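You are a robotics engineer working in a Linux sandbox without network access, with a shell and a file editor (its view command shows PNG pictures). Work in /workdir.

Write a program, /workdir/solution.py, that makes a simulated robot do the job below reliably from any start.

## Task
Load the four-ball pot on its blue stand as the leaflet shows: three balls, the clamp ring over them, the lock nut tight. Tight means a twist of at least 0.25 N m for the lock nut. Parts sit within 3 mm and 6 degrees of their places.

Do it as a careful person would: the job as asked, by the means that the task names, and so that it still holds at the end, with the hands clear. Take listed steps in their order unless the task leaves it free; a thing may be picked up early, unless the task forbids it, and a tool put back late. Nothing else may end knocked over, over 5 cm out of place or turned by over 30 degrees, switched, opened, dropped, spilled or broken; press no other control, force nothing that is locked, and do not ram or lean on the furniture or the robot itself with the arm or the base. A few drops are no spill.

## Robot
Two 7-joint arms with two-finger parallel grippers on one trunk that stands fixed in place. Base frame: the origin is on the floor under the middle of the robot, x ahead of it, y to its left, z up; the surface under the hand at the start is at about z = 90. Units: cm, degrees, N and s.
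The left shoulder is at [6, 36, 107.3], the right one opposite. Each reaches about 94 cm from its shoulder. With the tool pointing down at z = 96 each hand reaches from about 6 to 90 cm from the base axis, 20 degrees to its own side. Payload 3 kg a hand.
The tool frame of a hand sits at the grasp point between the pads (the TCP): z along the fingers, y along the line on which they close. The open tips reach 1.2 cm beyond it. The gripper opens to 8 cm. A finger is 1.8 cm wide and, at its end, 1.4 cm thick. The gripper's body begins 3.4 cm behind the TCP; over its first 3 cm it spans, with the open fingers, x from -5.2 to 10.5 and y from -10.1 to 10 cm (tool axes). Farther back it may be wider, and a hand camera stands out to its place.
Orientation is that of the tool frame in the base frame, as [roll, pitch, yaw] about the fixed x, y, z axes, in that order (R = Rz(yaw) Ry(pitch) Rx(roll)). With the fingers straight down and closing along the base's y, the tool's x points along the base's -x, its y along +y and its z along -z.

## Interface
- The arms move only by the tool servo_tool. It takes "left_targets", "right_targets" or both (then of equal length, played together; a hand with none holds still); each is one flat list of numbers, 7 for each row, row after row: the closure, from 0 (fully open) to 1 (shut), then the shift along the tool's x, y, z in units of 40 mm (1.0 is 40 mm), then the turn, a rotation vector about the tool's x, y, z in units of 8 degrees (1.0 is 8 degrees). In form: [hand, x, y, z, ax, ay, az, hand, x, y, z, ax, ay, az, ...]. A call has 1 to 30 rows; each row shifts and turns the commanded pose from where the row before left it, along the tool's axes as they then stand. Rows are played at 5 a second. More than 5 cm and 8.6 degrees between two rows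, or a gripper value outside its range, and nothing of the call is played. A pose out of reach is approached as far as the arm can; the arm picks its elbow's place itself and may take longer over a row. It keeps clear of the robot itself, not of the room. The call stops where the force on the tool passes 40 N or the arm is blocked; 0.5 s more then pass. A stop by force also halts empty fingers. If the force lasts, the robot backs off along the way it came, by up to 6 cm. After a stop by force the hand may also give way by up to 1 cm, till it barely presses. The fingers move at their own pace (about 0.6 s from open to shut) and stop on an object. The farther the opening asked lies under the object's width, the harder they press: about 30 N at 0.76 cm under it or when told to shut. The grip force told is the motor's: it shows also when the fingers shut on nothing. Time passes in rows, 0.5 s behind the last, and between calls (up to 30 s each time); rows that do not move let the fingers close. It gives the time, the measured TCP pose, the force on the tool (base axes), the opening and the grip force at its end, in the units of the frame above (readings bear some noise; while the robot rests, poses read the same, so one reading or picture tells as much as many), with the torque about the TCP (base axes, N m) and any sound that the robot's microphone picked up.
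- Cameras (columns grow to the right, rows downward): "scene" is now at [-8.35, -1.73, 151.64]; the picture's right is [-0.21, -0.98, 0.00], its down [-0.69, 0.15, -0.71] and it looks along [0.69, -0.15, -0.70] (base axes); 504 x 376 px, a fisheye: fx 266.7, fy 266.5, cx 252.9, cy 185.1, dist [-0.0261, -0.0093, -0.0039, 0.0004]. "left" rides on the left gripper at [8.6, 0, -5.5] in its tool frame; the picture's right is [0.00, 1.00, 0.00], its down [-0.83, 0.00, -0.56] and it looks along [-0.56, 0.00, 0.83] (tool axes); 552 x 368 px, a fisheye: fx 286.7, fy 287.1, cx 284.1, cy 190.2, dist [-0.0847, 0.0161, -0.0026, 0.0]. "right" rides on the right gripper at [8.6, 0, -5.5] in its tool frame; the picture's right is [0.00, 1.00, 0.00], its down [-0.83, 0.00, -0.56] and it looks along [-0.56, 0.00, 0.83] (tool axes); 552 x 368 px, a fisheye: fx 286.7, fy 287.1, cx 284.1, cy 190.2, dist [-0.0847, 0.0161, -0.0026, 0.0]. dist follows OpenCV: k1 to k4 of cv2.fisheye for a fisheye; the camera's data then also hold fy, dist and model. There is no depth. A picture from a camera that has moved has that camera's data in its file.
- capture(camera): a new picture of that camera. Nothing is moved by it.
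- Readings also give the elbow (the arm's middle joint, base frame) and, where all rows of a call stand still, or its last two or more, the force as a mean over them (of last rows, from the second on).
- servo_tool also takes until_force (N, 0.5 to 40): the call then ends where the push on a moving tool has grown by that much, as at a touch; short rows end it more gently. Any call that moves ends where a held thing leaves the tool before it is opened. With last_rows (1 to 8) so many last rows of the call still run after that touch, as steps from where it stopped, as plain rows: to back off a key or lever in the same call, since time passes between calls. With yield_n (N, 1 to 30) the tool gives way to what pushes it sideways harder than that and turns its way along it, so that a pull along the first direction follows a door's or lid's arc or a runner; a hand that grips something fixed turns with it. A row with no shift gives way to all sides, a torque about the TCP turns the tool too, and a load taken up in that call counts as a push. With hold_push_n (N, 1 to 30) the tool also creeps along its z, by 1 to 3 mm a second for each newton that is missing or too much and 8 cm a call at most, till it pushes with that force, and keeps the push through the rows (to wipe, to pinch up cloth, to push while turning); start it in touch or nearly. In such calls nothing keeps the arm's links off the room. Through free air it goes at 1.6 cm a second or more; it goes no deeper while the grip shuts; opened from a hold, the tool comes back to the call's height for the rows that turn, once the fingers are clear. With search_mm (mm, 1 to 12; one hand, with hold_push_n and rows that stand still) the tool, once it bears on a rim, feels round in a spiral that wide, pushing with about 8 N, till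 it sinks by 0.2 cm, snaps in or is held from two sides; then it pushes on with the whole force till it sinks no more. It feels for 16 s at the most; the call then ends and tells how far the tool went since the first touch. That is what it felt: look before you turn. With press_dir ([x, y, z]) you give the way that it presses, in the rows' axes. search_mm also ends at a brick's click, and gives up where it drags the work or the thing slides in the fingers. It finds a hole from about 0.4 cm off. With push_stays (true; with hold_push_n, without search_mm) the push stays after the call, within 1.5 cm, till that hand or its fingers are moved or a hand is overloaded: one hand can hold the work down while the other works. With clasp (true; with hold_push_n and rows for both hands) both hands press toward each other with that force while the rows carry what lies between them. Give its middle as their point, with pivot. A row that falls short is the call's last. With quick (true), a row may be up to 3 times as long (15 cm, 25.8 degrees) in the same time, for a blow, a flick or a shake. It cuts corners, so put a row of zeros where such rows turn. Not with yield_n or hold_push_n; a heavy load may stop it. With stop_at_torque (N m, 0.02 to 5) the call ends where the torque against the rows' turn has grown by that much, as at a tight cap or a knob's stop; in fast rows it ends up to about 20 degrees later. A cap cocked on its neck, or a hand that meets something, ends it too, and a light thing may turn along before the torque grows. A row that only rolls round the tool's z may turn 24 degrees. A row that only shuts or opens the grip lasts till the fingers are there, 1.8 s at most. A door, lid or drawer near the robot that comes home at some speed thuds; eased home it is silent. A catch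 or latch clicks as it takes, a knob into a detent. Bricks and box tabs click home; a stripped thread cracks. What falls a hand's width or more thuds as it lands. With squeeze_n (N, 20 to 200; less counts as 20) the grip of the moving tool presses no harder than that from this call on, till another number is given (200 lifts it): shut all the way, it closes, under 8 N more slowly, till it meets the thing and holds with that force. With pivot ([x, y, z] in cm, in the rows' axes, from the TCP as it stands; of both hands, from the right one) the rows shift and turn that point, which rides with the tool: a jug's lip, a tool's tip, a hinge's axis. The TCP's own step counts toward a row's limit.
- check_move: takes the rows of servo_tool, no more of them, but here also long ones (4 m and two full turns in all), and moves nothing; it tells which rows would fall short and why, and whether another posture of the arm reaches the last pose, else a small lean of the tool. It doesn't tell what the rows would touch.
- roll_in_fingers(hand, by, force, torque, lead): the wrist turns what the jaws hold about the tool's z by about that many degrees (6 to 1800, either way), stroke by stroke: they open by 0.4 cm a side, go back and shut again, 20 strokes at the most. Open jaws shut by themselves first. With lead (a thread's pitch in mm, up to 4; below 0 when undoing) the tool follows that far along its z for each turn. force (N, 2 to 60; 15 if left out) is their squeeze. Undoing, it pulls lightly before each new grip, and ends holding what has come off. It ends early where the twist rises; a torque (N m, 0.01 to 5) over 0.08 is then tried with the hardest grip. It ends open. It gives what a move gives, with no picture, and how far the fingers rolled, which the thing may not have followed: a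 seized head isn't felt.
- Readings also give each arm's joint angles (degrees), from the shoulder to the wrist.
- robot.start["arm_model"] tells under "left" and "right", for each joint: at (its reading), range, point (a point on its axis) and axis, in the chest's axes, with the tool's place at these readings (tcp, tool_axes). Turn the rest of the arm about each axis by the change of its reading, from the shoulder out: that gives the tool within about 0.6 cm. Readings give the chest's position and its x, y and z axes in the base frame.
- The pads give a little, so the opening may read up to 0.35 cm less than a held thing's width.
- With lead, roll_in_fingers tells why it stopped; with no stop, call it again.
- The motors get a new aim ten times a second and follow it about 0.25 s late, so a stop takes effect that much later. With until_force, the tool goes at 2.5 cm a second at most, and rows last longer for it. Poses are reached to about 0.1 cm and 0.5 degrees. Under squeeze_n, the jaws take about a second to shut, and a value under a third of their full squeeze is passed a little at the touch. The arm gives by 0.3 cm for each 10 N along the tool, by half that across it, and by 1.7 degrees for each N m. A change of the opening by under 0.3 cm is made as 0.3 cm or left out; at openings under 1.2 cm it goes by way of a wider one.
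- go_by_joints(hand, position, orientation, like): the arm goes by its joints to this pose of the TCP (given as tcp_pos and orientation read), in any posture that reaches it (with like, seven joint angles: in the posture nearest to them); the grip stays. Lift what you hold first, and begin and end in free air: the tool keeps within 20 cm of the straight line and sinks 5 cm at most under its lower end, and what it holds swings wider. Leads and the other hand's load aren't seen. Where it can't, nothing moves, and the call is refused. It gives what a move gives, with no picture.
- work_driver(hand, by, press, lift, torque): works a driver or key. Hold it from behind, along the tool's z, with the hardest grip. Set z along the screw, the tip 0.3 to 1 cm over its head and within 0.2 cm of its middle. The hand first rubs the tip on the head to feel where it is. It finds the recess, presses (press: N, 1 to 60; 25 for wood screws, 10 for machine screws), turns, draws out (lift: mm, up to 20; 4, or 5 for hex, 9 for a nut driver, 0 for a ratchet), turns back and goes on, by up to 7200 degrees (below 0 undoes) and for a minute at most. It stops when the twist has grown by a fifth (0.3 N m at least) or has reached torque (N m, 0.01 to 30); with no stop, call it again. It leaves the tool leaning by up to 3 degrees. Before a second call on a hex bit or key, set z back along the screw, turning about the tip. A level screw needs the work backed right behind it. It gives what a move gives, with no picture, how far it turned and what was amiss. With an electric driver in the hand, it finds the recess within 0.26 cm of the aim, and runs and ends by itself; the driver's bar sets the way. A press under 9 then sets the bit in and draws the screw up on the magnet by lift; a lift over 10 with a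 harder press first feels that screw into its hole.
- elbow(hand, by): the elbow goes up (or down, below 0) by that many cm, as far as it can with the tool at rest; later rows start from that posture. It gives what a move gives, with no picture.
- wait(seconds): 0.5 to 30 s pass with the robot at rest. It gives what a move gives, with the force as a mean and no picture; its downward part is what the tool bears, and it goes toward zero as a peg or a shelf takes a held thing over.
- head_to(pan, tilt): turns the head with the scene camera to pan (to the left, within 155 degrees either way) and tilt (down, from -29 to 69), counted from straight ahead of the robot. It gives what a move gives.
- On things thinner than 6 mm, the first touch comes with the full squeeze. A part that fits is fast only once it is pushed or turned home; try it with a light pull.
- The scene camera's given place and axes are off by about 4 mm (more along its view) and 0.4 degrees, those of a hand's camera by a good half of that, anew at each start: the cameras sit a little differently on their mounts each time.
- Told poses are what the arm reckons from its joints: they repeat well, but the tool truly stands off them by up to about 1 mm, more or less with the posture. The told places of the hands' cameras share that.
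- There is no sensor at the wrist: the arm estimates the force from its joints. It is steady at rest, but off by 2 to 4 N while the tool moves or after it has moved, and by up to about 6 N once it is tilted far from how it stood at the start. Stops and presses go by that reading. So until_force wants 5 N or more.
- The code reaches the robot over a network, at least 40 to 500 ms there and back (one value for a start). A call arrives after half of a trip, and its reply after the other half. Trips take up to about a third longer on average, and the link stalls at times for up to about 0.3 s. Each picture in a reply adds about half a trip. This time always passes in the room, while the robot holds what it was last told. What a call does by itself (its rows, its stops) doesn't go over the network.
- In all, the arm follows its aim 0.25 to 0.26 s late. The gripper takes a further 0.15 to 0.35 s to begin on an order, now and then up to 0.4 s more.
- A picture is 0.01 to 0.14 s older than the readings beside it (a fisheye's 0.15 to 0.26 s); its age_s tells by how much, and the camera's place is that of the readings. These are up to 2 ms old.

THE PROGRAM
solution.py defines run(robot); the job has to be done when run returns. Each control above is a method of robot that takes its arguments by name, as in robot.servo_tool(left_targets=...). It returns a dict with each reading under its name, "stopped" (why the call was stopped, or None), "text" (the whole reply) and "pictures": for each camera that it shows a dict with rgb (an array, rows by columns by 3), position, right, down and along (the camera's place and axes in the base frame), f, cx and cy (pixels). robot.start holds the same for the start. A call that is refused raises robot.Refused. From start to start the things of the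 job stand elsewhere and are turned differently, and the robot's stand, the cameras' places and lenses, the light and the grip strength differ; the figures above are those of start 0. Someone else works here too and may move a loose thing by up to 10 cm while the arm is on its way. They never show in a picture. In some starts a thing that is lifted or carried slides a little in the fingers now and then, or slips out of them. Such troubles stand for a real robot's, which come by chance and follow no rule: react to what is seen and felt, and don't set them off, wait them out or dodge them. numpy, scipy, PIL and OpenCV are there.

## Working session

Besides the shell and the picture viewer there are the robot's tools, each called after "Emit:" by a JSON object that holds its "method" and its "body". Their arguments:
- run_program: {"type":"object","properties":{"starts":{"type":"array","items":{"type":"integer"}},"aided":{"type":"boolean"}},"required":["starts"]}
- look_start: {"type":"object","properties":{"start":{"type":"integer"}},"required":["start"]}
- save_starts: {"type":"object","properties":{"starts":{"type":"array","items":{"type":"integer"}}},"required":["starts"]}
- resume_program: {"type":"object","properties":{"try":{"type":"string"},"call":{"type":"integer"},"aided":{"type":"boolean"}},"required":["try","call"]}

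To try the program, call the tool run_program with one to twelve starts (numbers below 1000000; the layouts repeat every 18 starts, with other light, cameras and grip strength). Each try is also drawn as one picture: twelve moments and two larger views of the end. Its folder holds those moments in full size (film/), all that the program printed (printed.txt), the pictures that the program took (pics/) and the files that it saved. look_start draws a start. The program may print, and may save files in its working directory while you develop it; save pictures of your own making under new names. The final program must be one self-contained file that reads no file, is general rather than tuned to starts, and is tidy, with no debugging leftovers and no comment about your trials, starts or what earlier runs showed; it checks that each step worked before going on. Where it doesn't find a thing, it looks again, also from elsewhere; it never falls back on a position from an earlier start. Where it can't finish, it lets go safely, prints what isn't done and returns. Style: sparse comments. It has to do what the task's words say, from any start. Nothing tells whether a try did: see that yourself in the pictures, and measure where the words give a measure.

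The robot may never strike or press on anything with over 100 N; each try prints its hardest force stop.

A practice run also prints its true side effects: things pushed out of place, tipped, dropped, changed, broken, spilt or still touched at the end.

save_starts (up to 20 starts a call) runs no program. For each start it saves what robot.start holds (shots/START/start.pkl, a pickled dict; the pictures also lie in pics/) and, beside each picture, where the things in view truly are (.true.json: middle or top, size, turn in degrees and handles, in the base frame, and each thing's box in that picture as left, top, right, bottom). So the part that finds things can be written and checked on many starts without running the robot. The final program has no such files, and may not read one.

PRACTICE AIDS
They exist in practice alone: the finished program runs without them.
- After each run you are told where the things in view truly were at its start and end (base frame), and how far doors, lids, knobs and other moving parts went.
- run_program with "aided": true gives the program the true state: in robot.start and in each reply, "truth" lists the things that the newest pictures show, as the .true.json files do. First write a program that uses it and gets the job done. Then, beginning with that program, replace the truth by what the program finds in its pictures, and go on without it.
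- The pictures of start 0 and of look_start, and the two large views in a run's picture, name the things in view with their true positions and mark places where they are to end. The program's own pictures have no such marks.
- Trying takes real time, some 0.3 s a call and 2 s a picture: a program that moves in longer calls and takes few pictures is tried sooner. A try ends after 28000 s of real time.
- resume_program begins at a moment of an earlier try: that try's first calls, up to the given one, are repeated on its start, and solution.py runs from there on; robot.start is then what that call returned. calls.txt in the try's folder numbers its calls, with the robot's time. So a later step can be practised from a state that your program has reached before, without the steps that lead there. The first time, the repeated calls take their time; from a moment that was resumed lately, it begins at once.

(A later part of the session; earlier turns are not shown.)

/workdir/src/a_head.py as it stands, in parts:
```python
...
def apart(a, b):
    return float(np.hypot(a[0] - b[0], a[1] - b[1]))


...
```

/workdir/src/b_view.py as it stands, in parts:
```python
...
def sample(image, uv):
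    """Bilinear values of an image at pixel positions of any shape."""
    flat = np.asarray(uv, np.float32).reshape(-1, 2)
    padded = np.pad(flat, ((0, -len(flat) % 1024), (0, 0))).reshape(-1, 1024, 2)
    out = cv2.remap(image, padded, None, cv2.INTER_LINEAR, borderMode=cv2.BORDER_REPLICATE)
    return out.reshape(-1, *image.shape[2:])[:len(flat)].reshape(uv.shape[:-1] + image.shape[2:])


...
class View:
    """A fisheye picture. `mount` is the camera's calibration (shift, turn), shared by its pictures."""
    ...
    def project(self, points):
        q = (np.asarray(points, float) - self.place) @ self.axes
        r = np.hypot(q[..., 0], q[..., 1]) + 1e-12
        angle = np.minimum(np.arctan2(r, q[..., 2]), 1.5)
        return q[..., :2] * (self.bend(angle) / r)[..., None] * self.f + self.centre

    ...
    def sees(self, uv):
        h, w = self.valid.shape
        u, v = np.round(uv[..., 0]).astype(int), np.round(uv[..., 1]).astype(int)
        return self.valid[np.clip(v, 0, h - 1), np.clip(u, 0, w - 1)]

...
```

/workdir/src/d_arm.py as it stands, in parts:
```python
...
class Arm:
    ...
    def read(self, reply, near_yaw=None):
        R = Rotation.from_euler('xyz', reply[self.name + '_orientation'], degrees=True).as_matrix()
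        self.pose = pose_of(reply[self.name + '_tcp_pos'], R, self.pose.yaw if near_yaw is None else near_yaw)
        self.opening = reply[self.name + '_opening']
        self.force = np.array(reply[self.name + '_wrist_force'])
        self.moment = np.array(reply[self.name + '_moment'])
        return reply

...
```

Emit:
{"method": "run_program", "body": {"starts": [0,1,2,3,5,7,8,9], "aided": true}}

```text
start 0: the program ran to its end; ended at 102 s after 72 calls; force stops 0; side effects: none; picture: runs/010_start0/film.png
truly, at the start (base frame, cm): ball pot middle [54.4, -27.5, 91.8], turned -13.0 degrees; test ball middle [77.6, 9.0, 90.6], turned 80.0 degrees; test ball middle [73.1, 0.7, 90.6], turned 94.0 degrees; test ball middle [50.0, -17.4, 90.6], turned -1.0 degrees; clamp ring middle [65.9, 12.8, 91.0], turned 10.0 degrees; lock nut middle [50.7, -8.0, 91.0], turned 78.0 degrees; filter funnel middle [66.8, -49.5, 93.7], turned -90.0 degrees; ball rest middle [59.0, 13.0, 91.0], turned -90.0 degrees; yellow membrane cassette middle [57.6, -51.5, 90.5], turned -90.0 degrees; filter funnel middle [66.4, -57.0, 93.7], turned -90.0 degrees; blue membrane cassette middle [57.0, -58.0, 90.5], turned -90.0 degrees; filter funnel middle [66.0, -64.5, 93.7], turned -90.0 degrees; red membrane cassette middle [58.2, -64.5, 90.5], turned -90.0 degrees
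truly, at the end (base frame, cm): ball pot middle [54.4, -27.5, 91.8], turned -13.0 degrees; test ball middle [77.6, 9.0, 90.6], turned 80.0 degrees; test ball middle [50.0, -17.4, 90.6], turned -1.0 degrees; clamp ring middle [65.9, 12.8, 91.0], turned 10.0 degrees; lock nut middle [50.7, -8.0, 91.0], turned 78.0 degrees; computer mouse middle [43.0, 62.8, 91.9], turned -95.0 degrees; yellow membrane cassette middle [57.6, -51.5, 90.5], turned -90.0 degrees; blue membrane cassette middle [57.0, -58.0, 90.5], turned -90.0 degrees; filter funnel middle [66.8, -49.5, 93.7], turned -90.0 degrees; red membrane cassette middle [58.2, -64.5, 90.5], turned -90.0 degrees; filter funnel middle [66.4, -57.0, 93.7], turned -90.0 degrees; filter funnel middle [66.0, -64.5, 93.7], turned -90.0 degrees
stand [64.34573304 -8.39783917 91.2       ]

start 1: the program ran to its end; ended at 89 s after 72 calls; force stops 0; side effects: none; picture: runs/010_start1/film.png
truly, at the start (base frame, cm): ball pot middle [63.0, -8.0, 91.8], turned 134.0 degrees; test ball middle [63.2, 38.4, 90.6], turned -127.0 degrees; test ball middle [65.7, 27.8, 90.6], turned 37.0 degrees; test ball middle [49.8, 1.4, 90.6], turned -173.0 degrees; clamp ring middle [74.9, 12.9, 91.0], turned -88.0 degrees; lock nut middle [57.1, 5.4, 91.0], turned 175.0 degrees; filter funnel middle [66.8, -34.5, 93.7], turned -90.0 degrees; filter funnel middle [66.4, -42.0, 93.7], turned -90.0 degrees; yellow membrane cassette middle [57.6, -36.5, 90.5], turned -90.0 degrees; blue membrane cassette middle [57.0, -43.0, 90.5], turned -90.0 degrees; ball rest middle [59.0, 28.0, 91.0], turned -90.0 degrees; filter funnel middle [66.0, -49.5, 93.7], turned -90.0 degrees; red membrane cassette middle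 [58.2, -49.5, 90.5], turned -90.0 degrees; four-ball pot leaflet middle [92.7, 3.4, 103.3], turned -87.0 degrees
truly, at the end (base frame, cm): ball pot middle [63.0, -8.0, 91.8], turned 134.0 degrees; test ball middle [63.2, 38.4, 90.6], turned -127.0 degrees; test ball middle [65.7, 27.8, 90.6], turned 37.0 degrees; test ball middle [49.8, 1.4, 90.6], turned -173.0 degrees; clamp ring middle [74.9, 12.9, 91.0], turned -88.0 degrees; lock nut middle [57.1, 5.4, 91.0], turned 175.0 degrees; blue membrane cassette middle [57.0, -43.0, 90.5], turned -90.0 degrees; red membrane cassette middle [58.2, -49.5, 90.5], turned -90.0 degrees; yellow membrane cassette middle [57.6, -36.5, 90.5], turned -90.0 degrees; filter funnel middle [66.4, -42.0, 93.7], turned -90.0 degrees; filter funnel middle [66.0, -49.5, 93.7], turned -90.0 degrees; ball rest middle [59.0, 28.0, 91.0], turned -90.0 degrees; filter funnel middle [66.8, -34.5, 93.7], turned -90.0 degrees; computer mouse middle [43.0, 77.8, 91.9], turned -95.0 degrees
stand [64.38789164  5.75832245 91.2       ]

start 2: the program ran to its end; ended at 123 s after 72 calls; force stops 0; side effects: none; picture: runs/010_start2/film.png
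truly, at the start (base frame, cm): ball pot middle [56.6, -15.8, 91.8], turned -64.0 degrees; test ball middle [71.9, 1.6, 90.6], turned -86.0 degrees; test ball middle [80.0, 7.3, 90.6], turned -90.0 degrees; test ball middle [49.6, 34.5, 90.6], turned -43.0 degrees; clamp ring middle [53.3, 7.7, 91.0], turned -133.0 degrees; lock nut middle [67.1, 21.6, 91.0], turned -161.0 degrees; ball rest middle [59.0, 28.0, 91.0], turned -90.0 degrees; filter funnel middle [66.8, -34.5, 93.7], turned -90.0 degrees; yellow membrane cassette middle [57.6, -36.5, 90.5], turned -90.0 degrees; filter funnel middle [66.4, -42.0, 93.7], turned -90.0 degrees; blue membrane cassette middle [57.0, -43.0, 90.5], turned -90.0 degrees; four-ball pot leaflet middle [94.8, 16.9, 103.3], turned -92.0 degrees
truly, at the end (base frame, cm): ball pot middle [56.6, -15.8, 91.8], turned -64.0 degrees; test ball middle [80.0, 7.3, 90.6], turned -90.0 degrees; test ball middle [49.6, 34.5, 90.6], turned -43.0 degrees; clamp ring middle [53.3, 7.7, 91.0], turned -133.0 degrees; lock nut middle [67.1, 21.6, 91.0], turned -161.0 degrees; blue membrane cassette middle [57.0, -43.0, 90.5], turned -90.0 degrees; red membrane cassette middle [58.2, -49.5, 90.5], turned -90.0 degrees; yellow membrane cassette middle [57.6, -36.5, 90.5], turned -90.0 degrees; filter funnel middle [66.4, -42.0, 93.7], turned -90.0 degrees; filter funnel middle [66.0, -49.5, 93.7], turned -90.0 degrees; ball rest middle [59.0, 28.0, 91.0], turned -90.0 degrees; filter funnel middle [66.8, -34.5, 93.7], turned -90.0 degrees; computer mouse middle [43.0, 77.8, 91.9], turned -95.0 degrees
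stand [64.52989729  5.25623624 91.2       ]

start 3: the program ran to its end; ended at 96 s after 72 calls; force stops 0; side effects: none; picture: runs/010_start3/film.png
truly, at the start (base frame, cm): ball pot middle [74.5, -36.5, 91.8], turned -33.0 degrees; test ball middle [50.5, 5.4, 90.6], turned 103.0 degrees; test ball middle [68.0, 15.1, 90.6], turned 110.0 degrees; test ball middle [72.0, -11.5, 90.6], turned -48.0 degrees; clamp ring middle [57.4, 26.7, 91.0], turned 32.0 degrees; lock nut middle [70.9, -23.9, 91.0], turned -68.0 degrees; ball rest middle [59.0, 13.0, 91.0], turned -90.0 degrees; filter funnel middle [66.8, -49.5, 93.7], turned -90.0 degrees; yellow membrane cassette middle [57.6, -51.5, 90.5], turned -90.0 degrees; filter funnel middle [66.4, -57.0, 93.7], turned -90.0 degrees; blue membrane cassette middle [57.0, -58.0, 90.5], turned -90.0 degrees
truly, at the end (base frame, cm): ball pot middle [74.5, -36.5, 91.8], turned -33.0 degrees; test ball middle [50.5, 5.4, 90.6], turned 103.0 degrees; test ball middle [68.0, 15.1, 90.6], turned 110.0 degrees; clamp ring middle [57.4, 26.7, 91.0], turned 32.0 degrees; lock nut middle [70.9, -23.9, 91.0], turned -68.0 degrees; computer mouse middle [43.0, 62.8, 91.9], turned -95.0 degrees; yellow membrane cassette middle [57.6, -51.5, 90.5], turned -90.0 degrees; blue membrane cassette middle [57.0, -58.0, 90.5], turned -90.0 degrees; filter funnel middle [66.8, -49.5, 93.7], turned -90.0 degrees; filter funnel middle [66.4, -57.0, 93.7], turned -90.0 degrees; red membrane cassette middle [58.2, -64.5, 90.5], turned -90.0 degrees; filter funnel middle [66.0, -64.5, 93.7], turned -90.0 degrees
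stand [64.18164171 -8.11466999 91.2       ]

start 5: the program ran to its end; ended at 86 s after 72 calls; force stops 0; side effects: none; picture: runs/010_start5/film.png
truly, at the start (base frame, cm): ball pot middle [70.1, -21.6, 91.8], turned 37.0 degrees; test ball middle [69.3, 21.3, 90.6], turned -171.0 degrees; test ball middle [49.7, 17.2, 90.6], turned 54.0 degrees; test ball middle [53.2, 4.2, 90.6], turned -76.0 degrees; clamp ring middle [69.6, 12.7, 91.0], turned 90.0 degrees; lock nut middle [51.6, -26.3, 91.0], turned 167.0 degrees; ball rest middle [59.0, 18.0, 91.0], turned -90.0 degrees; filter funnel middle [66.8, -44.5, 93.7], turned -90.0 degrees; yellow membrane cassette middle [57.6, -46.5, 90.5], turned -90.0 degrees; filter funnel middle [66.4, -52.0, 93.7], turned -90.0 degrees; blue membrane cassette middle [57.0, -53.0, 90.5], turned -90.0 degrees
truly, at the end (base frame, cm): ball pot middle [70.1, -21.6, 91.8], turned 37.0 degrees; test ball middle [69.3, 21.3, 90.6], turned -171.0 degrees; test ball middle [49.7, 17.2, 90.6], turned 54.0 degrees; test ball middle [53.2, 4.2, 90.6], turned -76.0 degrees; clamp ring middle [69.6, 12.7, 91.0], turned 90.0 degrees; lock nut middle [51.6, -26.3, 91.0], turned 167.0 degrees; yellow membrane cassette middle [57.6, -46.5, 90.5], turned -90.0 degrees; blue membrane cassette middle [57.0, -53.0, 90.5], turned -90.0 degrees; computer mouse middle [43.0, 67.8, 91.9], turned -95.0 degrees; red membrane cassette middle [58.2, -59.5, 90.5], turned -90.0 degrees; filter funnel middle [66.8, -44.5, 93.7], turned -90.0 degrees; filter funnel middle [66.4, -52.0, 93.7], turned -90.0 degrees; filter funnel middle [66.0, -59.5, 93.7], turned -90.0 degrees; ball rest middle [59.0, 18.0, 91.0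], turned -90.0 degrees
stand [64.64689341 -3.47362078 91.2       ]

start 7: the program ran to its end; ended at 94 s after 72 calls; force stops 0; side effects: none; picture: runs/010_start7/film.png
truly, at the start (base frame, cm): ball pot middle [42.9, 2.6, 91.8], turned -101.0 degrees; test ball middle [66.8, 22.1, 90.6], turned -129.0 degrees; test ball middle [67.5, 35.1, 90.6], turned -39.0 degrees; clamp ring middle [73.4, 30.5, 91.0], turned -55.0 degrees; lock nut middle [75.1, 11.1, 91.0], turned -174.0 degrees; ball rest middle [59.0, 33.0, 91.0], turned -90.0 degrees; filter funnel middle [66.8, -29.5, 93.7], turned -90.0 degrees; yellow membrane cassette middle [57.6, -31.5, 90.5], turned -90.0 degrees
truly, at the end (base frame, cm): ball pot middle [42.9, 2.6, 91.8], turned -101.0 degrees; test ball middle [76.3, 18.8, 90.6], turned -104.0 degrees; test ball middle [66.8, 22.1, 90.6], turned -129.0 degrees; test ball middle [67.5, 35.1, 90.6], turned -39.0 degrees; clamp ring middle [73.4, 30.5, 91.0], turned -55.0 degrees; lock nut middle [75.1, 11.1, 91.0], turned -174.0 degrees; blue membrane cassette middle [57.0, -38.0, 90.5], turned -90.0 degrees; red membrane cassette middle [58.2, -44.5, 90.5], turned -90.0 degrees; yellow membrane cassette middle [57.6, -31.5, 90.5], turned -90.0 degrees; ball rest middle [59.0, 33.0, 91.0], turned -90.0 degrees; filter funnel middle [66.0, -44.5, 93.7], turned -90.0 degrees; filter funnel middle [66.4, -37.0, 93.7], turned -90.0 degrees; filter funnel middle [66.8, -29.5, 93.7], turned -90.0 degrees; filter manifold middle [66.0, -67.0, 93.7], turned -90.0 degrees
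stand [64.12823201 10.75803634 91.2       ]

start 8: the program ran to its end; ended at 91 s after 72 calls; force stops 0; side effects: none; picture: runs/010_start8/film.png
truly, at the start (base frame, cm): ball pot middle [50.8, -19.3, 91.8], turned -176.0 degrees; test ball middle [58.2, 22.4, 90.6], turned 28.0 degrees; test ball middle [61.3, 29.0, 90.6], turned 40.0 degrees; test ball middle [67.2, -1.4, 90.6], turned 163.0 degrees; clamp ring middle [67.1, 13.8, 91.0], turned -65.0 degrees; lock nut middle [62.9, -28.1, 91.0], turned 7.0 degrees; ball rest middle [54.0, 18.0, 91.0], turned -90.0 degrees; four-ball pot leaflet middle [86.3, 6.1, 103.3], turned -91.0 degrees; filter funnel middle [61.8, -44.5, 93.7], turned -90.0 degrees; yellow membrane cassette middle [52.6, -46.5, 90.5], turned -90.0 degrees; filter funnel middle [61.4, -52.0, 93.7], turned -90.0 degrees
truly, at the end (base frame, cm): ball pot middle [50.8, -19.3, 91.8], turned -176.0 degrees; test ball middle [58.2, 22.4, 90.6], turned 28.0 degrees; test ball middle [61.3, 29.0, 90.6], turned 40.0 degrees; test ball middle [67.2, -1.4, 90.6], turned 163.0 degrees; clamp ring middle [67.1, 13.8, 91.0], turned -65.0 degrees; lock nut middle [62.9, -28.1, 91.0], turned 7.0 degrees; yellow membrane cassette middle [52.6, -46.5, 90.5], turned -90.0 degrees; blue membrane cassette middle [52.0, -53.0, 90.5], turned -90.0 degrees; filter funnel middle [61.8, -44.5, 93.7], turned -90.0 degrees; filter funnel middle [61.4, -52.0, 93.7], turned -90.0 degrees; red membrane cassette middle [53.2, -59.5, 90.5], turned -90.0 degrees; computer mouse middle [38.0, 67.8, 91.9], turned -95.0 degrees; filter funnel middle [61.0, -59.5, 93.7], turned -90.0 degrees; ball rest middle [54.0, 18.0, 91.0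], turned -90.0 degrees
stand [59.40818713 -3.69459064 91.2       ]

start 9: the program ran to its end; ended at 105 s after 72 calls; force stops 0; side effects: none; picture: runs/010_start9/film.png
truly, at the start (base frame, cm): ball pot middle [52.6, -26.5, 91.8], turned 82.0 degrees; test ball middle [69.1, -4.7, 91.8], turned 52.0 degrees; test ball middle [77.2, -18.4, 90.6], turned -88.0 degrees; clamp ring middle [66.6, 22.1, 91.0], turned 172.0 degrees; lock nut middle [82.0, -37.6, 91.0], turned -3.0 degrees; ball rest middle [59.0, 13.0, 91.0], turned -90.0 degrees; filter funnel middle [66.8, -49.5, 93.7], turned -90.0 degrees; yellow membrane cassette middle [57.6, -51.5, 90.5], turned -90.0 degrees; filter funnel middle [66.4, -57.0, 93.7], turned -90.0 degrees; blue membrane cassette middle [57.0, -58.0, 90.5], turned -90.0 degrees
truly, at the end (base frame, cm): ball pot middle [52.6, -26.5, 91.8], turned 82.0 degrees; test ball middle [65.9, -14.8, 91.8], turned 170.0 degrees; clamp ring middle [66.6, 22.1, 91.0], turned 172.0 degrees; lock nut middle [82.0, -37.6, 91.0], turned -3.0 degrees; computer mouse middle [43.0, 62.8, 91.9], turned -95.0 degrees; yellow membrane cassette middle [57.6, -51.5, 90.5], turned -90.0 degrees; blue membrane cassette middle [57.0, -58.0, 90.5], turned -90.0 degrees; filter funnel middle [66.8, -49.5, 93.7], turned -90.0 degrees; filter funnel middle [66.4, -57.0, 93.7], turned -90.0 degrees; red membrane cassette middle [58.2, -64.5, 90.5], turned -90.0 degrees; filter funnel middle [66.0, -64.5, 93.7], turned -90.0 degrees
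stand [64.14560907 -8.01699717 91.2       ]
```

Emit:
{"method": "run_program", "body": {"starts": [10,11,12,13,14,15,16,17], "aided": true}}

```text
start 10: the program ran to its end; ended at 106 s after 72 calls; force stops 0; side effects: none; picture: runs/011_start10/film.png
truly, at the start (base frame, cm): ball pot middle [45.1, -10.9, 91.8], turned -156.0 degrees; test ball middle [67.5, 13.5, 90.6], turned -58.0 degrees; test ball middle [47.0, 12.4, 90.6], turned -145.0 degrees; test ball middle [71.4, -2.0, 90.6], turned 36.0 degrees; clamp ring middle [42.1, 3.2, 91.0], turned 93.0 degrees; lock nut middle [70.2, 7.3, 91.0], turned -75.0 degrees; ball rest middle [54.0, 23.0, 91.0], turned -90.0 degrees; filter funnel middle [61.8, -39.5, 93.7], turned -90.0 degrees; yellow membrane cassette middle [52.6, -41.5, 90.5], turned -90.0 degrees; filter funnel middle [61.4, -47.0, 93.7], turned -90.0 degrees; four-ball pot leaflet middle [87.5, 9.7, 103.3], turned -94.0 degrees; blue membrane cassette middle [52.0, -48.0, 90.5], turned -90.0 degrees
truly, at the end (base frame, cm): ball pot middle [45.1, -10.9, 91.8], turned -156.0 degrees; test ball middle [67.5, 13.5, 90.6], turned -58.0 degrees; test ball middle [47.0, 12.4, 90.6], turned -145.0 degrees; test ball middle [71.4, -2.0, 90.6], turned 36.0 degrees; clamp ring middle [42.1, 3.2, 91.0], turned 93.0 degrees; lock nut middle [70.2, 7.3, 91.0], turned -75.0 degrees; blue membrane cassette middle [52.0, -48.0, 90.5], turned -90.0 degrees; yellow membrane cassette middle [52.6, -41.5, 90.5], turned -90.0 degrees; red membrane cassette middle [53.2, -54.5, 90.5], turned -90.0 degrees; filter funnel middle [61.4, -47.0, 93.7], turned -90.0 degrees; filter funnel middle [61.8, -39.5, 93.7], turned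 -90.0 degrees; filter funnel middle [61.0, -54.5, 93.7], turned -90.0 degrees; ball rest middle [54.0, 23.0, 91.0], turned -90.0 degrees; computer mouse middle [38.0, 72.8, 91.9], turned -95.0 degrees
stand [59.17261905  0.89692982 91.2       ]

start 11: the program ran to its end; ended at 93 s after 72 calls; force stops 0; side effects: none; picture: runs/011_start11/film.png
truly, at the start (base frame, cm): ball pot middle [53.7, -19.2, 91.8], turned -62.0 degrees; test ball middle [67.0, 26.5, 90.6], turned -55.0 degrees; test ball middle [73.1, 3.8, 90.6], turned 97.0 degrees; test ball middle [55.8, 15.4, 90.6], turned -46.0 degrees; clamp ring middle [71.0, 13.0, 91.0], turned 111.0 degrees; lock nut middle [44.9, 0.5, 91.0], turned -41.0 degrees; ball rest middle [54.0, 23.0, 91.0], turned -90.0 degrees; filter funnel middle [61.8, -39.5, 93.7], turned -90.0 degrees; yellow membrane cassette middle [52.6, -41.5, 90.5], turned -90.0 degrees; filter funnel middle [61.4, -47.0, 93.7], turned -90.0 degrees; blue membrane cassette middle [52.0, -48.0, 90.5], turned -90.0 degrees
truly, at the end (base frame, cm): ball pot middle [53.7, -19.2, 91.8], turned -62.0 degrees; test ball middle [67.0, 26.5, 90.6], turned -55.0 degrees; test ball middle [73.1, 3.8, 90.6], turned 97.0 degrees; test ball middle [55.8, 15.4, 90.6], turned -46.0 degrees; clamp ring middle [71.0, 13.0, 91.0], turned 111.0 degrees; lock nut middle [44.9, 0.5, 91.0], turned -41.0 degrees; blue membrane cassette middle [52.0, -48.0, 90.5], turned -90.0 degrees; yellow membrane cassette middle [52.6, -41.5, 90.5], turned -90.0 degrees; red membrane cassette middle [53.2, -54.5, 90.5], turned -90.0 degrees; filter funnel middle [61.4, -47.0, 93.7], turned -90.0 degrees; filter funnel middle [61.8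, -39.5, 93.7], turned -90.0 degrees; filter funnel middle [61.0, -54.5, 93.7], turned -90.0 degrees; ball rest middle [54.0, 23.0, 91.0], turned -90.0 degrees; computer mouse middle [38.0, 72.8, 91.9], turned -95.0 degrees
stand [59.05669209  0.6518724  91.2       ]

start 12: the program ran to its end; ended at 89 s after 72 calls; force stops 0; side effects: none; picture: runs/011_start12/film.png
truly, at the start (base frame, cm): ball pot middle [48.0, -15.6, 91.8], turned -27.0 degrees; test ball middle [60.0, 32.8, 90.6], turned -107.0 degrees; test ball middle [78.6, 4.1, 90.6], turned -133.0 degrees; test ball middle [68.4, -4.2, 91.8], turned -79.0 degrees; clamp ring middle [74.6, -7.9, 91.0], turned -39.0 degrees; lock nut middle [71.4, -20.7, 91.0], turned 174.0 degrees; ball rest middle [59.0, 23.0, 91.0], turned -90.0 degrees; filter funnel middle [66.8, -39.5, 93.7], turned -90.0 degrees; yellow membrane cassette middle [57.6, -41.5, 90.5], turned -90.0 degrees; filter funnel middle [66.4, -47.0, 93.7], turned -90.0 degrees; blue membrane cassette middle [57.0, -48.0, 90.5], turned -90.0 degrees; filter funnel middle [66.0, -54.5, 93.7], turned -90.0 degrees; four-ball pot leaflet middle [94.0, -4.1, 103.3], turned -88.0 degrees; red membrane cassette middle [58.2, -54.5, 90.5], turned -90.0 degrees
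truly, at the end (base frame, cm): ball pot middle [48.0, -15.6, 91.8], turned -27.0 degrees; test ball middle [60.0, 32.8, 90.6], turned -107.0 degrees; test ball middle [78.6, 4.1, 90.6], turned -133.0 degrees; test ball middle [68.4, -4.2, 91.8], turned -79.0 degrees; clamp ring middle [74.6, -7.9, 91.0], turned -39.0 degrees; lock nut middle [71.4, -20.7, 91.0], turned 174.0 degrees; blue membrane cassette middle [57.0, -48.0, 90.5], turned -90.0 degrees; yellow membrane cassette middle [57.6, -41.5, 90.5], turned -90.0 degrees; red membrane cassette middle [58.2, -54.5, 90.5], turned -90.0 degrees; filter funnel middle [66.4, -47.0, 93.7], turned -90.0 degrees; filter funnel middle [66.8, -39.5, 93.7], turned -90.0 degrees; filter funnel middle [66.0, -54.5, 93.7], turned -90.0 degrees; computer mouse middle [43.0, 72.8, 91.9], turned -95.0 degrees; ball rest middle [59.0, 23.0, 91.0], turned -90.0 degrees
stand [64.28228477  0.97466887 91.2       ]

start 13: the program ran to its end; ended at 110 s after 72 calls; force stops 0; side effects: none; picture: runs/011_start13/film.png
truly, at the start (base frame, cm): ball pot middle [70.7, -27.2, 91.8], turned 3.0 degrees; test ball middle [54.4, 17.6, 90.6], turned -49.0 degrees; test ball middle [69.0, -4.4, 91.8], turned 171.0 degrees; test ball middle [68.8, -7.9, 91.8], turned 63.0 degrees; clamp ring middle [74.9, 26.3, 91.0], turned 8.0 degrees; lock nut middle [55.8, -9.8, 91.0], turned 119.0 degrees; ball rest middle [64.0, 13.0, 91.0], turned -90.0 degrees; filter funnel middle [71.8, -49.5, 93.7], turned -90.0 degrees; yellow membrane cassette middle [62.6, -51.5, 90.5], turned -90.0 degrees
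truly, at the end (base frame, cm): ball pot middle [62.2, -21.8, 91.8], turned 9.0 degrees; test ball middle [54.4, 17.6, 90.6], turned -49.0 degrees; test ball middle [69.0, -4.4, 91.8], turned 171.0 degrees; clamp ring middle [74.9, 26.3, 91.0], turned 8.0 degrees; lock nut middle [55.8, -9.8, 91.0], turned 119.0 degrees; computer mouse middle [48.0, 62.8, 91.9], turned -95.0 degrees; yellow membrane cassette middle [62.6, -51.5, 90.5], turned -90.0 degrees; blue membrane cassette middle [62.0, -58.0, 90.5], turned -90.0 degrees; filter funnel middle [71.8, -49.5, 93.7], turned -90.0 degrees; red membrane cassette middle [63.2, -64.5, 90.5], turned -90.0 degrees; filter funnel middle [71.4, -57.0, 93.7], turned -90.0 degrees
stand [69.08367708 -7.91101945 91.2       ]

start 14: the program ran to its end; ended at 101 s after 72 calls; force stops 0; side effects: none; picture: runs/011_start14/film.png
truly, at the start (base frame, cm): ball pot middle [52.2, -35.2, 91.8], turned -95.0 degrees; test ball middle [49.3, -0.3, 90.6], turned -80.0 degrees; test ball middle [60.3, 28.6, 90.6], turned -179.0 degrees; test ball middle [46.6, -11.8, 90.6], turned -50.0 degrees; clamp ring middle [51.2, 1.6, 91.0], turned -94.0 degrees; lock nut middle [67.1, -18.3, 91.0], turned 14.0 degrees; ball rest middle [54.0, 18.0, 91.0], turned -90.0 degrees; filter funnel middle [61.8, -44.5, 93.7], turned -90.0 degrees; yellow membrane cassette middle [52.6, -46.5, 90.5], turned -90.0 degrees; filter funnel middle [61.4, -52.0, 93.7], turned -90.0 degrees
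truly, at the end (base frame, cm): ball pot middle [52.2, -35.2, 91.8], turned -95.0 degrees; test ball middle [49.3, -0.3, 90.6], turned -80.0 degrees; test ball middle [60.3, 28.6, 90.6], turned -179.0 degrees; test ball middle [46.6, -11.8, 90.6], turned -50.0 degrees; clamp ring middle [53.9, 7.0, 91.0], turned -92.0 degrees; lock nut middle [67.1, -18.3, 91.0], turned 14.0 degrees; yellow membrane cassette middle [52.6, -46.5, 90.5], turned -90.0 degrees; blue membrane cassette middle [52.0, -53.0, 90.5], turned -90.0 degrees; filter funnel middle [61.8, -44.5, 93.7], turned -90.0 degrees; filter funnel middle [61.4, -52.0, 93.7], turned -90.0 degrees; red membrane cassette middle [53.2, -59.5, 90.5], turned -90.0 degrees; computer mouse middle [38.0, 67.8, 91.9], turned -95.0 degrees; filter funnel middle [61.0, -59.5, 93.7], turned -90.0 degrees; ball rest middle [54.0, 18.0, 91.0], turned -90.0 degrees
stand [59.35940077 -3.28408466 91.2       ]

start 15: the program ran to its end; ended at 109 s after 72 calls; force stops 0; side effects: none; picture: runs/011_start15/film.png
truly, at the start (base frame, cm): ball pot middle [42.2, -1.2, 91.8], turned 22.0 degrees; test ball middle [68.2, 9.2, 90.6], turned -131.0 degrees; test ball middle [65.8, 3.7, 90.6], turned -141.0 degrees; test ball middle [62.5, -14.1, 90.6], turned -148.0 degrees; clamp ring middle [64.4, 16.0, 91.0], turned -166.0 degrees; lock nut middle [46.3, -14.6, 91.0], turned 18.0 degrees; ball rest middle [54.0, 18.0, 91.0], turned -90.0 degrees; filter funnel middle [61.8, -44.5, 93.7], turned -90.0 degrees; yellow membrane cassette middle [52.6, -46.5, 90.5], turned -90.0 degrees; filter funnel middle [61.4, -52.0, 93.7], turned -90.0 degrees; four-ball pot leaflet middle [86.5, 0.9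, 103.3], turned -95.0 degrees
truly, at the end (base frame, cm): ball pot middle [42.2, -1.2, 91.8], turned 22.0 degrees; test ball middle [68.2, 9.2, 90.6], turned -131.0 degrees; test ball middle [65.8, 3.7, 90.6], turned -141.0 degrees; test ball middle [62.5, -14.1, 90.6], turned -148.0 degrees; clamp ring middle [60.5, 23.9, 91.0], turned -167.0 degrees; lock nut middle [46.3, -14.6, 91.0], turned 18.0 degrees; yellow membrane cassette middle [52.6, -46.5, 90.5], turned -90.0 degrees; blue membrane cassette middle [52.0, -53.0, 90.5], turned -90.0 degrees; filter funnel middle [61.8, -44.5, 93.7], turned -90.0 degrees; filter funnel middle [61.4, -52.0, 93.7], turned -90.0 degrees; red membrane cassette middle [53.2, -59.5, 90.5], turned -90.0 degrees; computer mouse middle [38.0, 67.8, 91.9], turned -95.0 degrees; filter funnel middle [61.0, -59.5, 93.7], turned -90.0 degrees; ball rest middle [54.0, 18.0, 91.0], turned -90.0 degrees
stand [59.41304348 -3.33295195 91.2       ]

start 16: the program ran to its end; ended at 123 s after 72 calls; force stops 0; side effects: none; picture: runs/011_start16/film.png
truly, at the start (base frame, cm): ball pot middle [63.5, -33.3, 91.8], turned 1.0 degrees; test ball middle [52.6, -10.5, 90.6], turned 126.0 degrees; test ball middle [53.6, -7.0, 90.6], turned 84.0 degrees; clamp ring middle [64.1, -22.3, 91.0], turned 31.0 degrees; lock nut middle [74.2, -19.9, 91.0], turned 143.0 degrees; ball rest middle [59.0, 13.0, 91.0], turned -90.0 degrees; yellow membrane cassette middle [57.6, -51.5, 90.5], turned -90.0 degrees; filter funnel middle [66.8, -49.5, 93.7], turned -90.0 degrees; blue membrane cassette middle [57.0, -58.0, 90.5], turned -90.0 degrees; filter funnel middle [66.4, -57.0, 93.7], turned -90.0 degrees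; red membrane cassette middle [58.2, -64.5, 90.5], turned -90.0 degrees; filter funnel middle [66.0, -64.5, 93.7], turned -90.0 degrees
truly, at the end (base frame, cm): ball pot middle [63.5, -33.3, 91.8], turned 1.0 degrees; test ball middle [52.6, -10.5, 90.6], turned 126.0 degrees; test ball middle [53.6, -7.0, 90.6], turned 84.0 degrees; test ball middle [72.7, 1.8, 90.6], turned -155.0 degrees; clamp ring middle [64.1, -22.3, 91.0], turned 31.0 degrees; lock nut middle [74.2, -19.9, 91.0], turned 143.0 degrees; computer mouse middle [43.0, 62.8, 91.9], turned -95.0 degrees; yellow membrane cassette middle [57.6, -51.5, 90.5], turned -90.0 degrees; blue membrane cassette middle [57.0, -58.0, 90.5], turned -90.0 degrees; filter funnel middle [66.8, -49.5, 93.7], turned -90.0 degrees; red membrane cassette middle [58.2, -64.5, 90.5], turned -90.0 degrees; filter funnel middle [66.4, -57.0, 93.7], turned -90.0 degrees; filter funnel middle [66.0, -64.5, 93.7], turned -90.0 degrees
stand [64.47856763 -8.5406017  91.2       ]

start 17: the program ran to its end; ended at 108 s after 72 calls; force stops 0; side effects: none; picture: runs/011_start17/film.png
truly, at the start (base frame, cm): ball pot middle [46.6, -16.0, 91.8], turned 168.0 degrees; test ball middle [74.0, 22.8, 90.6], turned 131.0 degrees; test ball middle [57.8, -10.0, 90.6], turned -163.0 degrees; test ball middle [68.7, 20.8, 90.6], turned 2.0 degrees; clamp ring middle [76.9, 24.3, 91.0], turned -94.0 degrees; lock nut middle [54.4, 9.8, 91.0], turned -28.0 degrees; yellow membrane cassette middle [57.6, -41.5, 90.5], turned -90.0 degrees; filter funnel middle [66.8, -39.5, 93.7], turned -90.0 degrees; ball rest middle [59.0, 23.0, 91.0], turned -90.0 degrees; blue membrane cassette middle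 [57.0, -48.0, 90.5], turned -90.0 degrees; filter funnel middle [66.4, -47.0, 93.7], turned -90.0 degrees; red membrane cassette middle [58.2, -54.5, 90.5], turned -90.0 degrees; filter funnel middle [66.0, -54.5, 93.7], turned -90.0 degrees
truly, at the end (base frame, cm): ball pot middle [46.6, -16.0, 91.8], turned 168.0 degrees; test ball middle [74.0, 22.8, 90.6], turned 131.0 degrees; test ball middle [57.8, -10.0, 90.6], turned -163.0 degrees; test ball middle [68.7, 20.8, 90.6], turned 2.0 degrees; clamp ring middle [76.9, 24.3, 91.0], turned -94.0 degrees; lock nut middle [54.4, 9.8, 91.0], turned -28.0 degrees; blue membrane cassette middle [57.0, -48.0, 90.5], turned -90.0 degrees; yellow membrane cassette middle [57.6, -41.5, 90.5], turned -90.0 degrees; red membrane cassette middle [58.2, -54.5, 90.5], turned -90.0 degrees; filter funnel middle [66.4, -47.0, 93.7], turned -90.0 degrees; filter funnel middle [66.8, -39.5, 93.7], turned -90.0 degrees; filter funnel middle [66.0, -54.5, 93.7], turned -90.0 degrees; computer mouse middle [43.0, 72.8, 91.9], turned -95.0 degrees; ball rest middle [59.0, 23.0, 91.0], turned -90.0 degrees
stand [64.24116162  0.70300224 91.2       ]
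```

```bash
cd /workdir; mkdir -p data; for d in runs/009_* runs/010_* runs/011_*; do n=${d##*start}; cp $d/data.pkl data/$n.pkl; done; cat > dev.py <<'EOF'
import pickle, glob, os, sys, time
_src=''.join(open(f).read() for f in sorted(glob.glob('/workdir/src/[a-z]_*.py')))
open('/workdir/lib.py','w').write(_src)
sys.path.insert(0,'/workdir')
from lib import *
def load(i):
    d=pickle.load(open(f'/workdir/data/{i}.pkl','rb'))
    mounts={'left':np.zeros(6),'right':np.zeros(6)}
    views=[]
    for s in d['shots']:
        v=View(s['pic'],mounts[s['arm']],s['tool'],s['opening']); v.tag=s['tag']; v.arm=s['arm']; v.truth=s['truth']; v.tool=s['tool']; views.append(v)
    return d,mounts,views
def truth(views,name):
    out=[]
    for v in views:
        for t in v.truth:
            if t['name']==name and not any(apart(t['centre'],o['centre'])<.3 for o in out): out.append(t)
    return out
def tile(ims,cols,out):
    h=max(i.shape[0] for i in ims); w=max(i.shape[1] for i in ims)
    W=np.zeros((h*((len(ims)+cols-1)//cols),w*cols,3),np.uint8)
    for k,i in enumerate(ims):
        if i.ndim==2: i=np.dstack([i]*3)
        W[(k//cols)*h:(k//cols)*h+i.shape[0],(k%cols)*w:(k%cols)*w+i.shape[1]]=np.clip(i,0,255)
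    cv2.imwrite(out,W[...,::-1])
EOF
cat > t1.py <<'EOF'
from dev import *
xs,ys=np.meshgrid(np.arange(100,30,-.2),np.arange(55,-60,-.2),indexing='ij')
ims=[]
for i in (4,6,9,13):
    d,m,V=load(i)
    P=np.stack([xs,ys,xs*0+90.6],-1)
    L=[];G=[];B=[]
    for v in V:
        if v.tag!='survey': continue
        uv=v.project(P); ok=v.sees(uv)&(np.linalg.norm(P-v.place,axis=-1)<55)
        L.append(np.where(ok[...,None],sample(v.log,uv),np.nan))
    L=np.array(L); M=np.nan_to_num(np.nanmedian(L,0))
    ims.append(np.exp(M)*170)
    ims.append(np.dstack([128+300*((M[...,0]+M[...,1])/2-M[...,2])]*3))
    ims.append(np.dstack([np.nan_to_num(np.nanstd(L.mean(-1),0))*800]*3))
tile(ims,3,'v/a.png')
EOF
python3 t1.py 2>&1 | grep -v -i warn
```

```text
  L=np.array(L); M=np.nan_to_num(np.nanmedian(L,0))
  var = nanvar(a, axis=axis, dtype=dtype, out=out, ddof=ddof,
```

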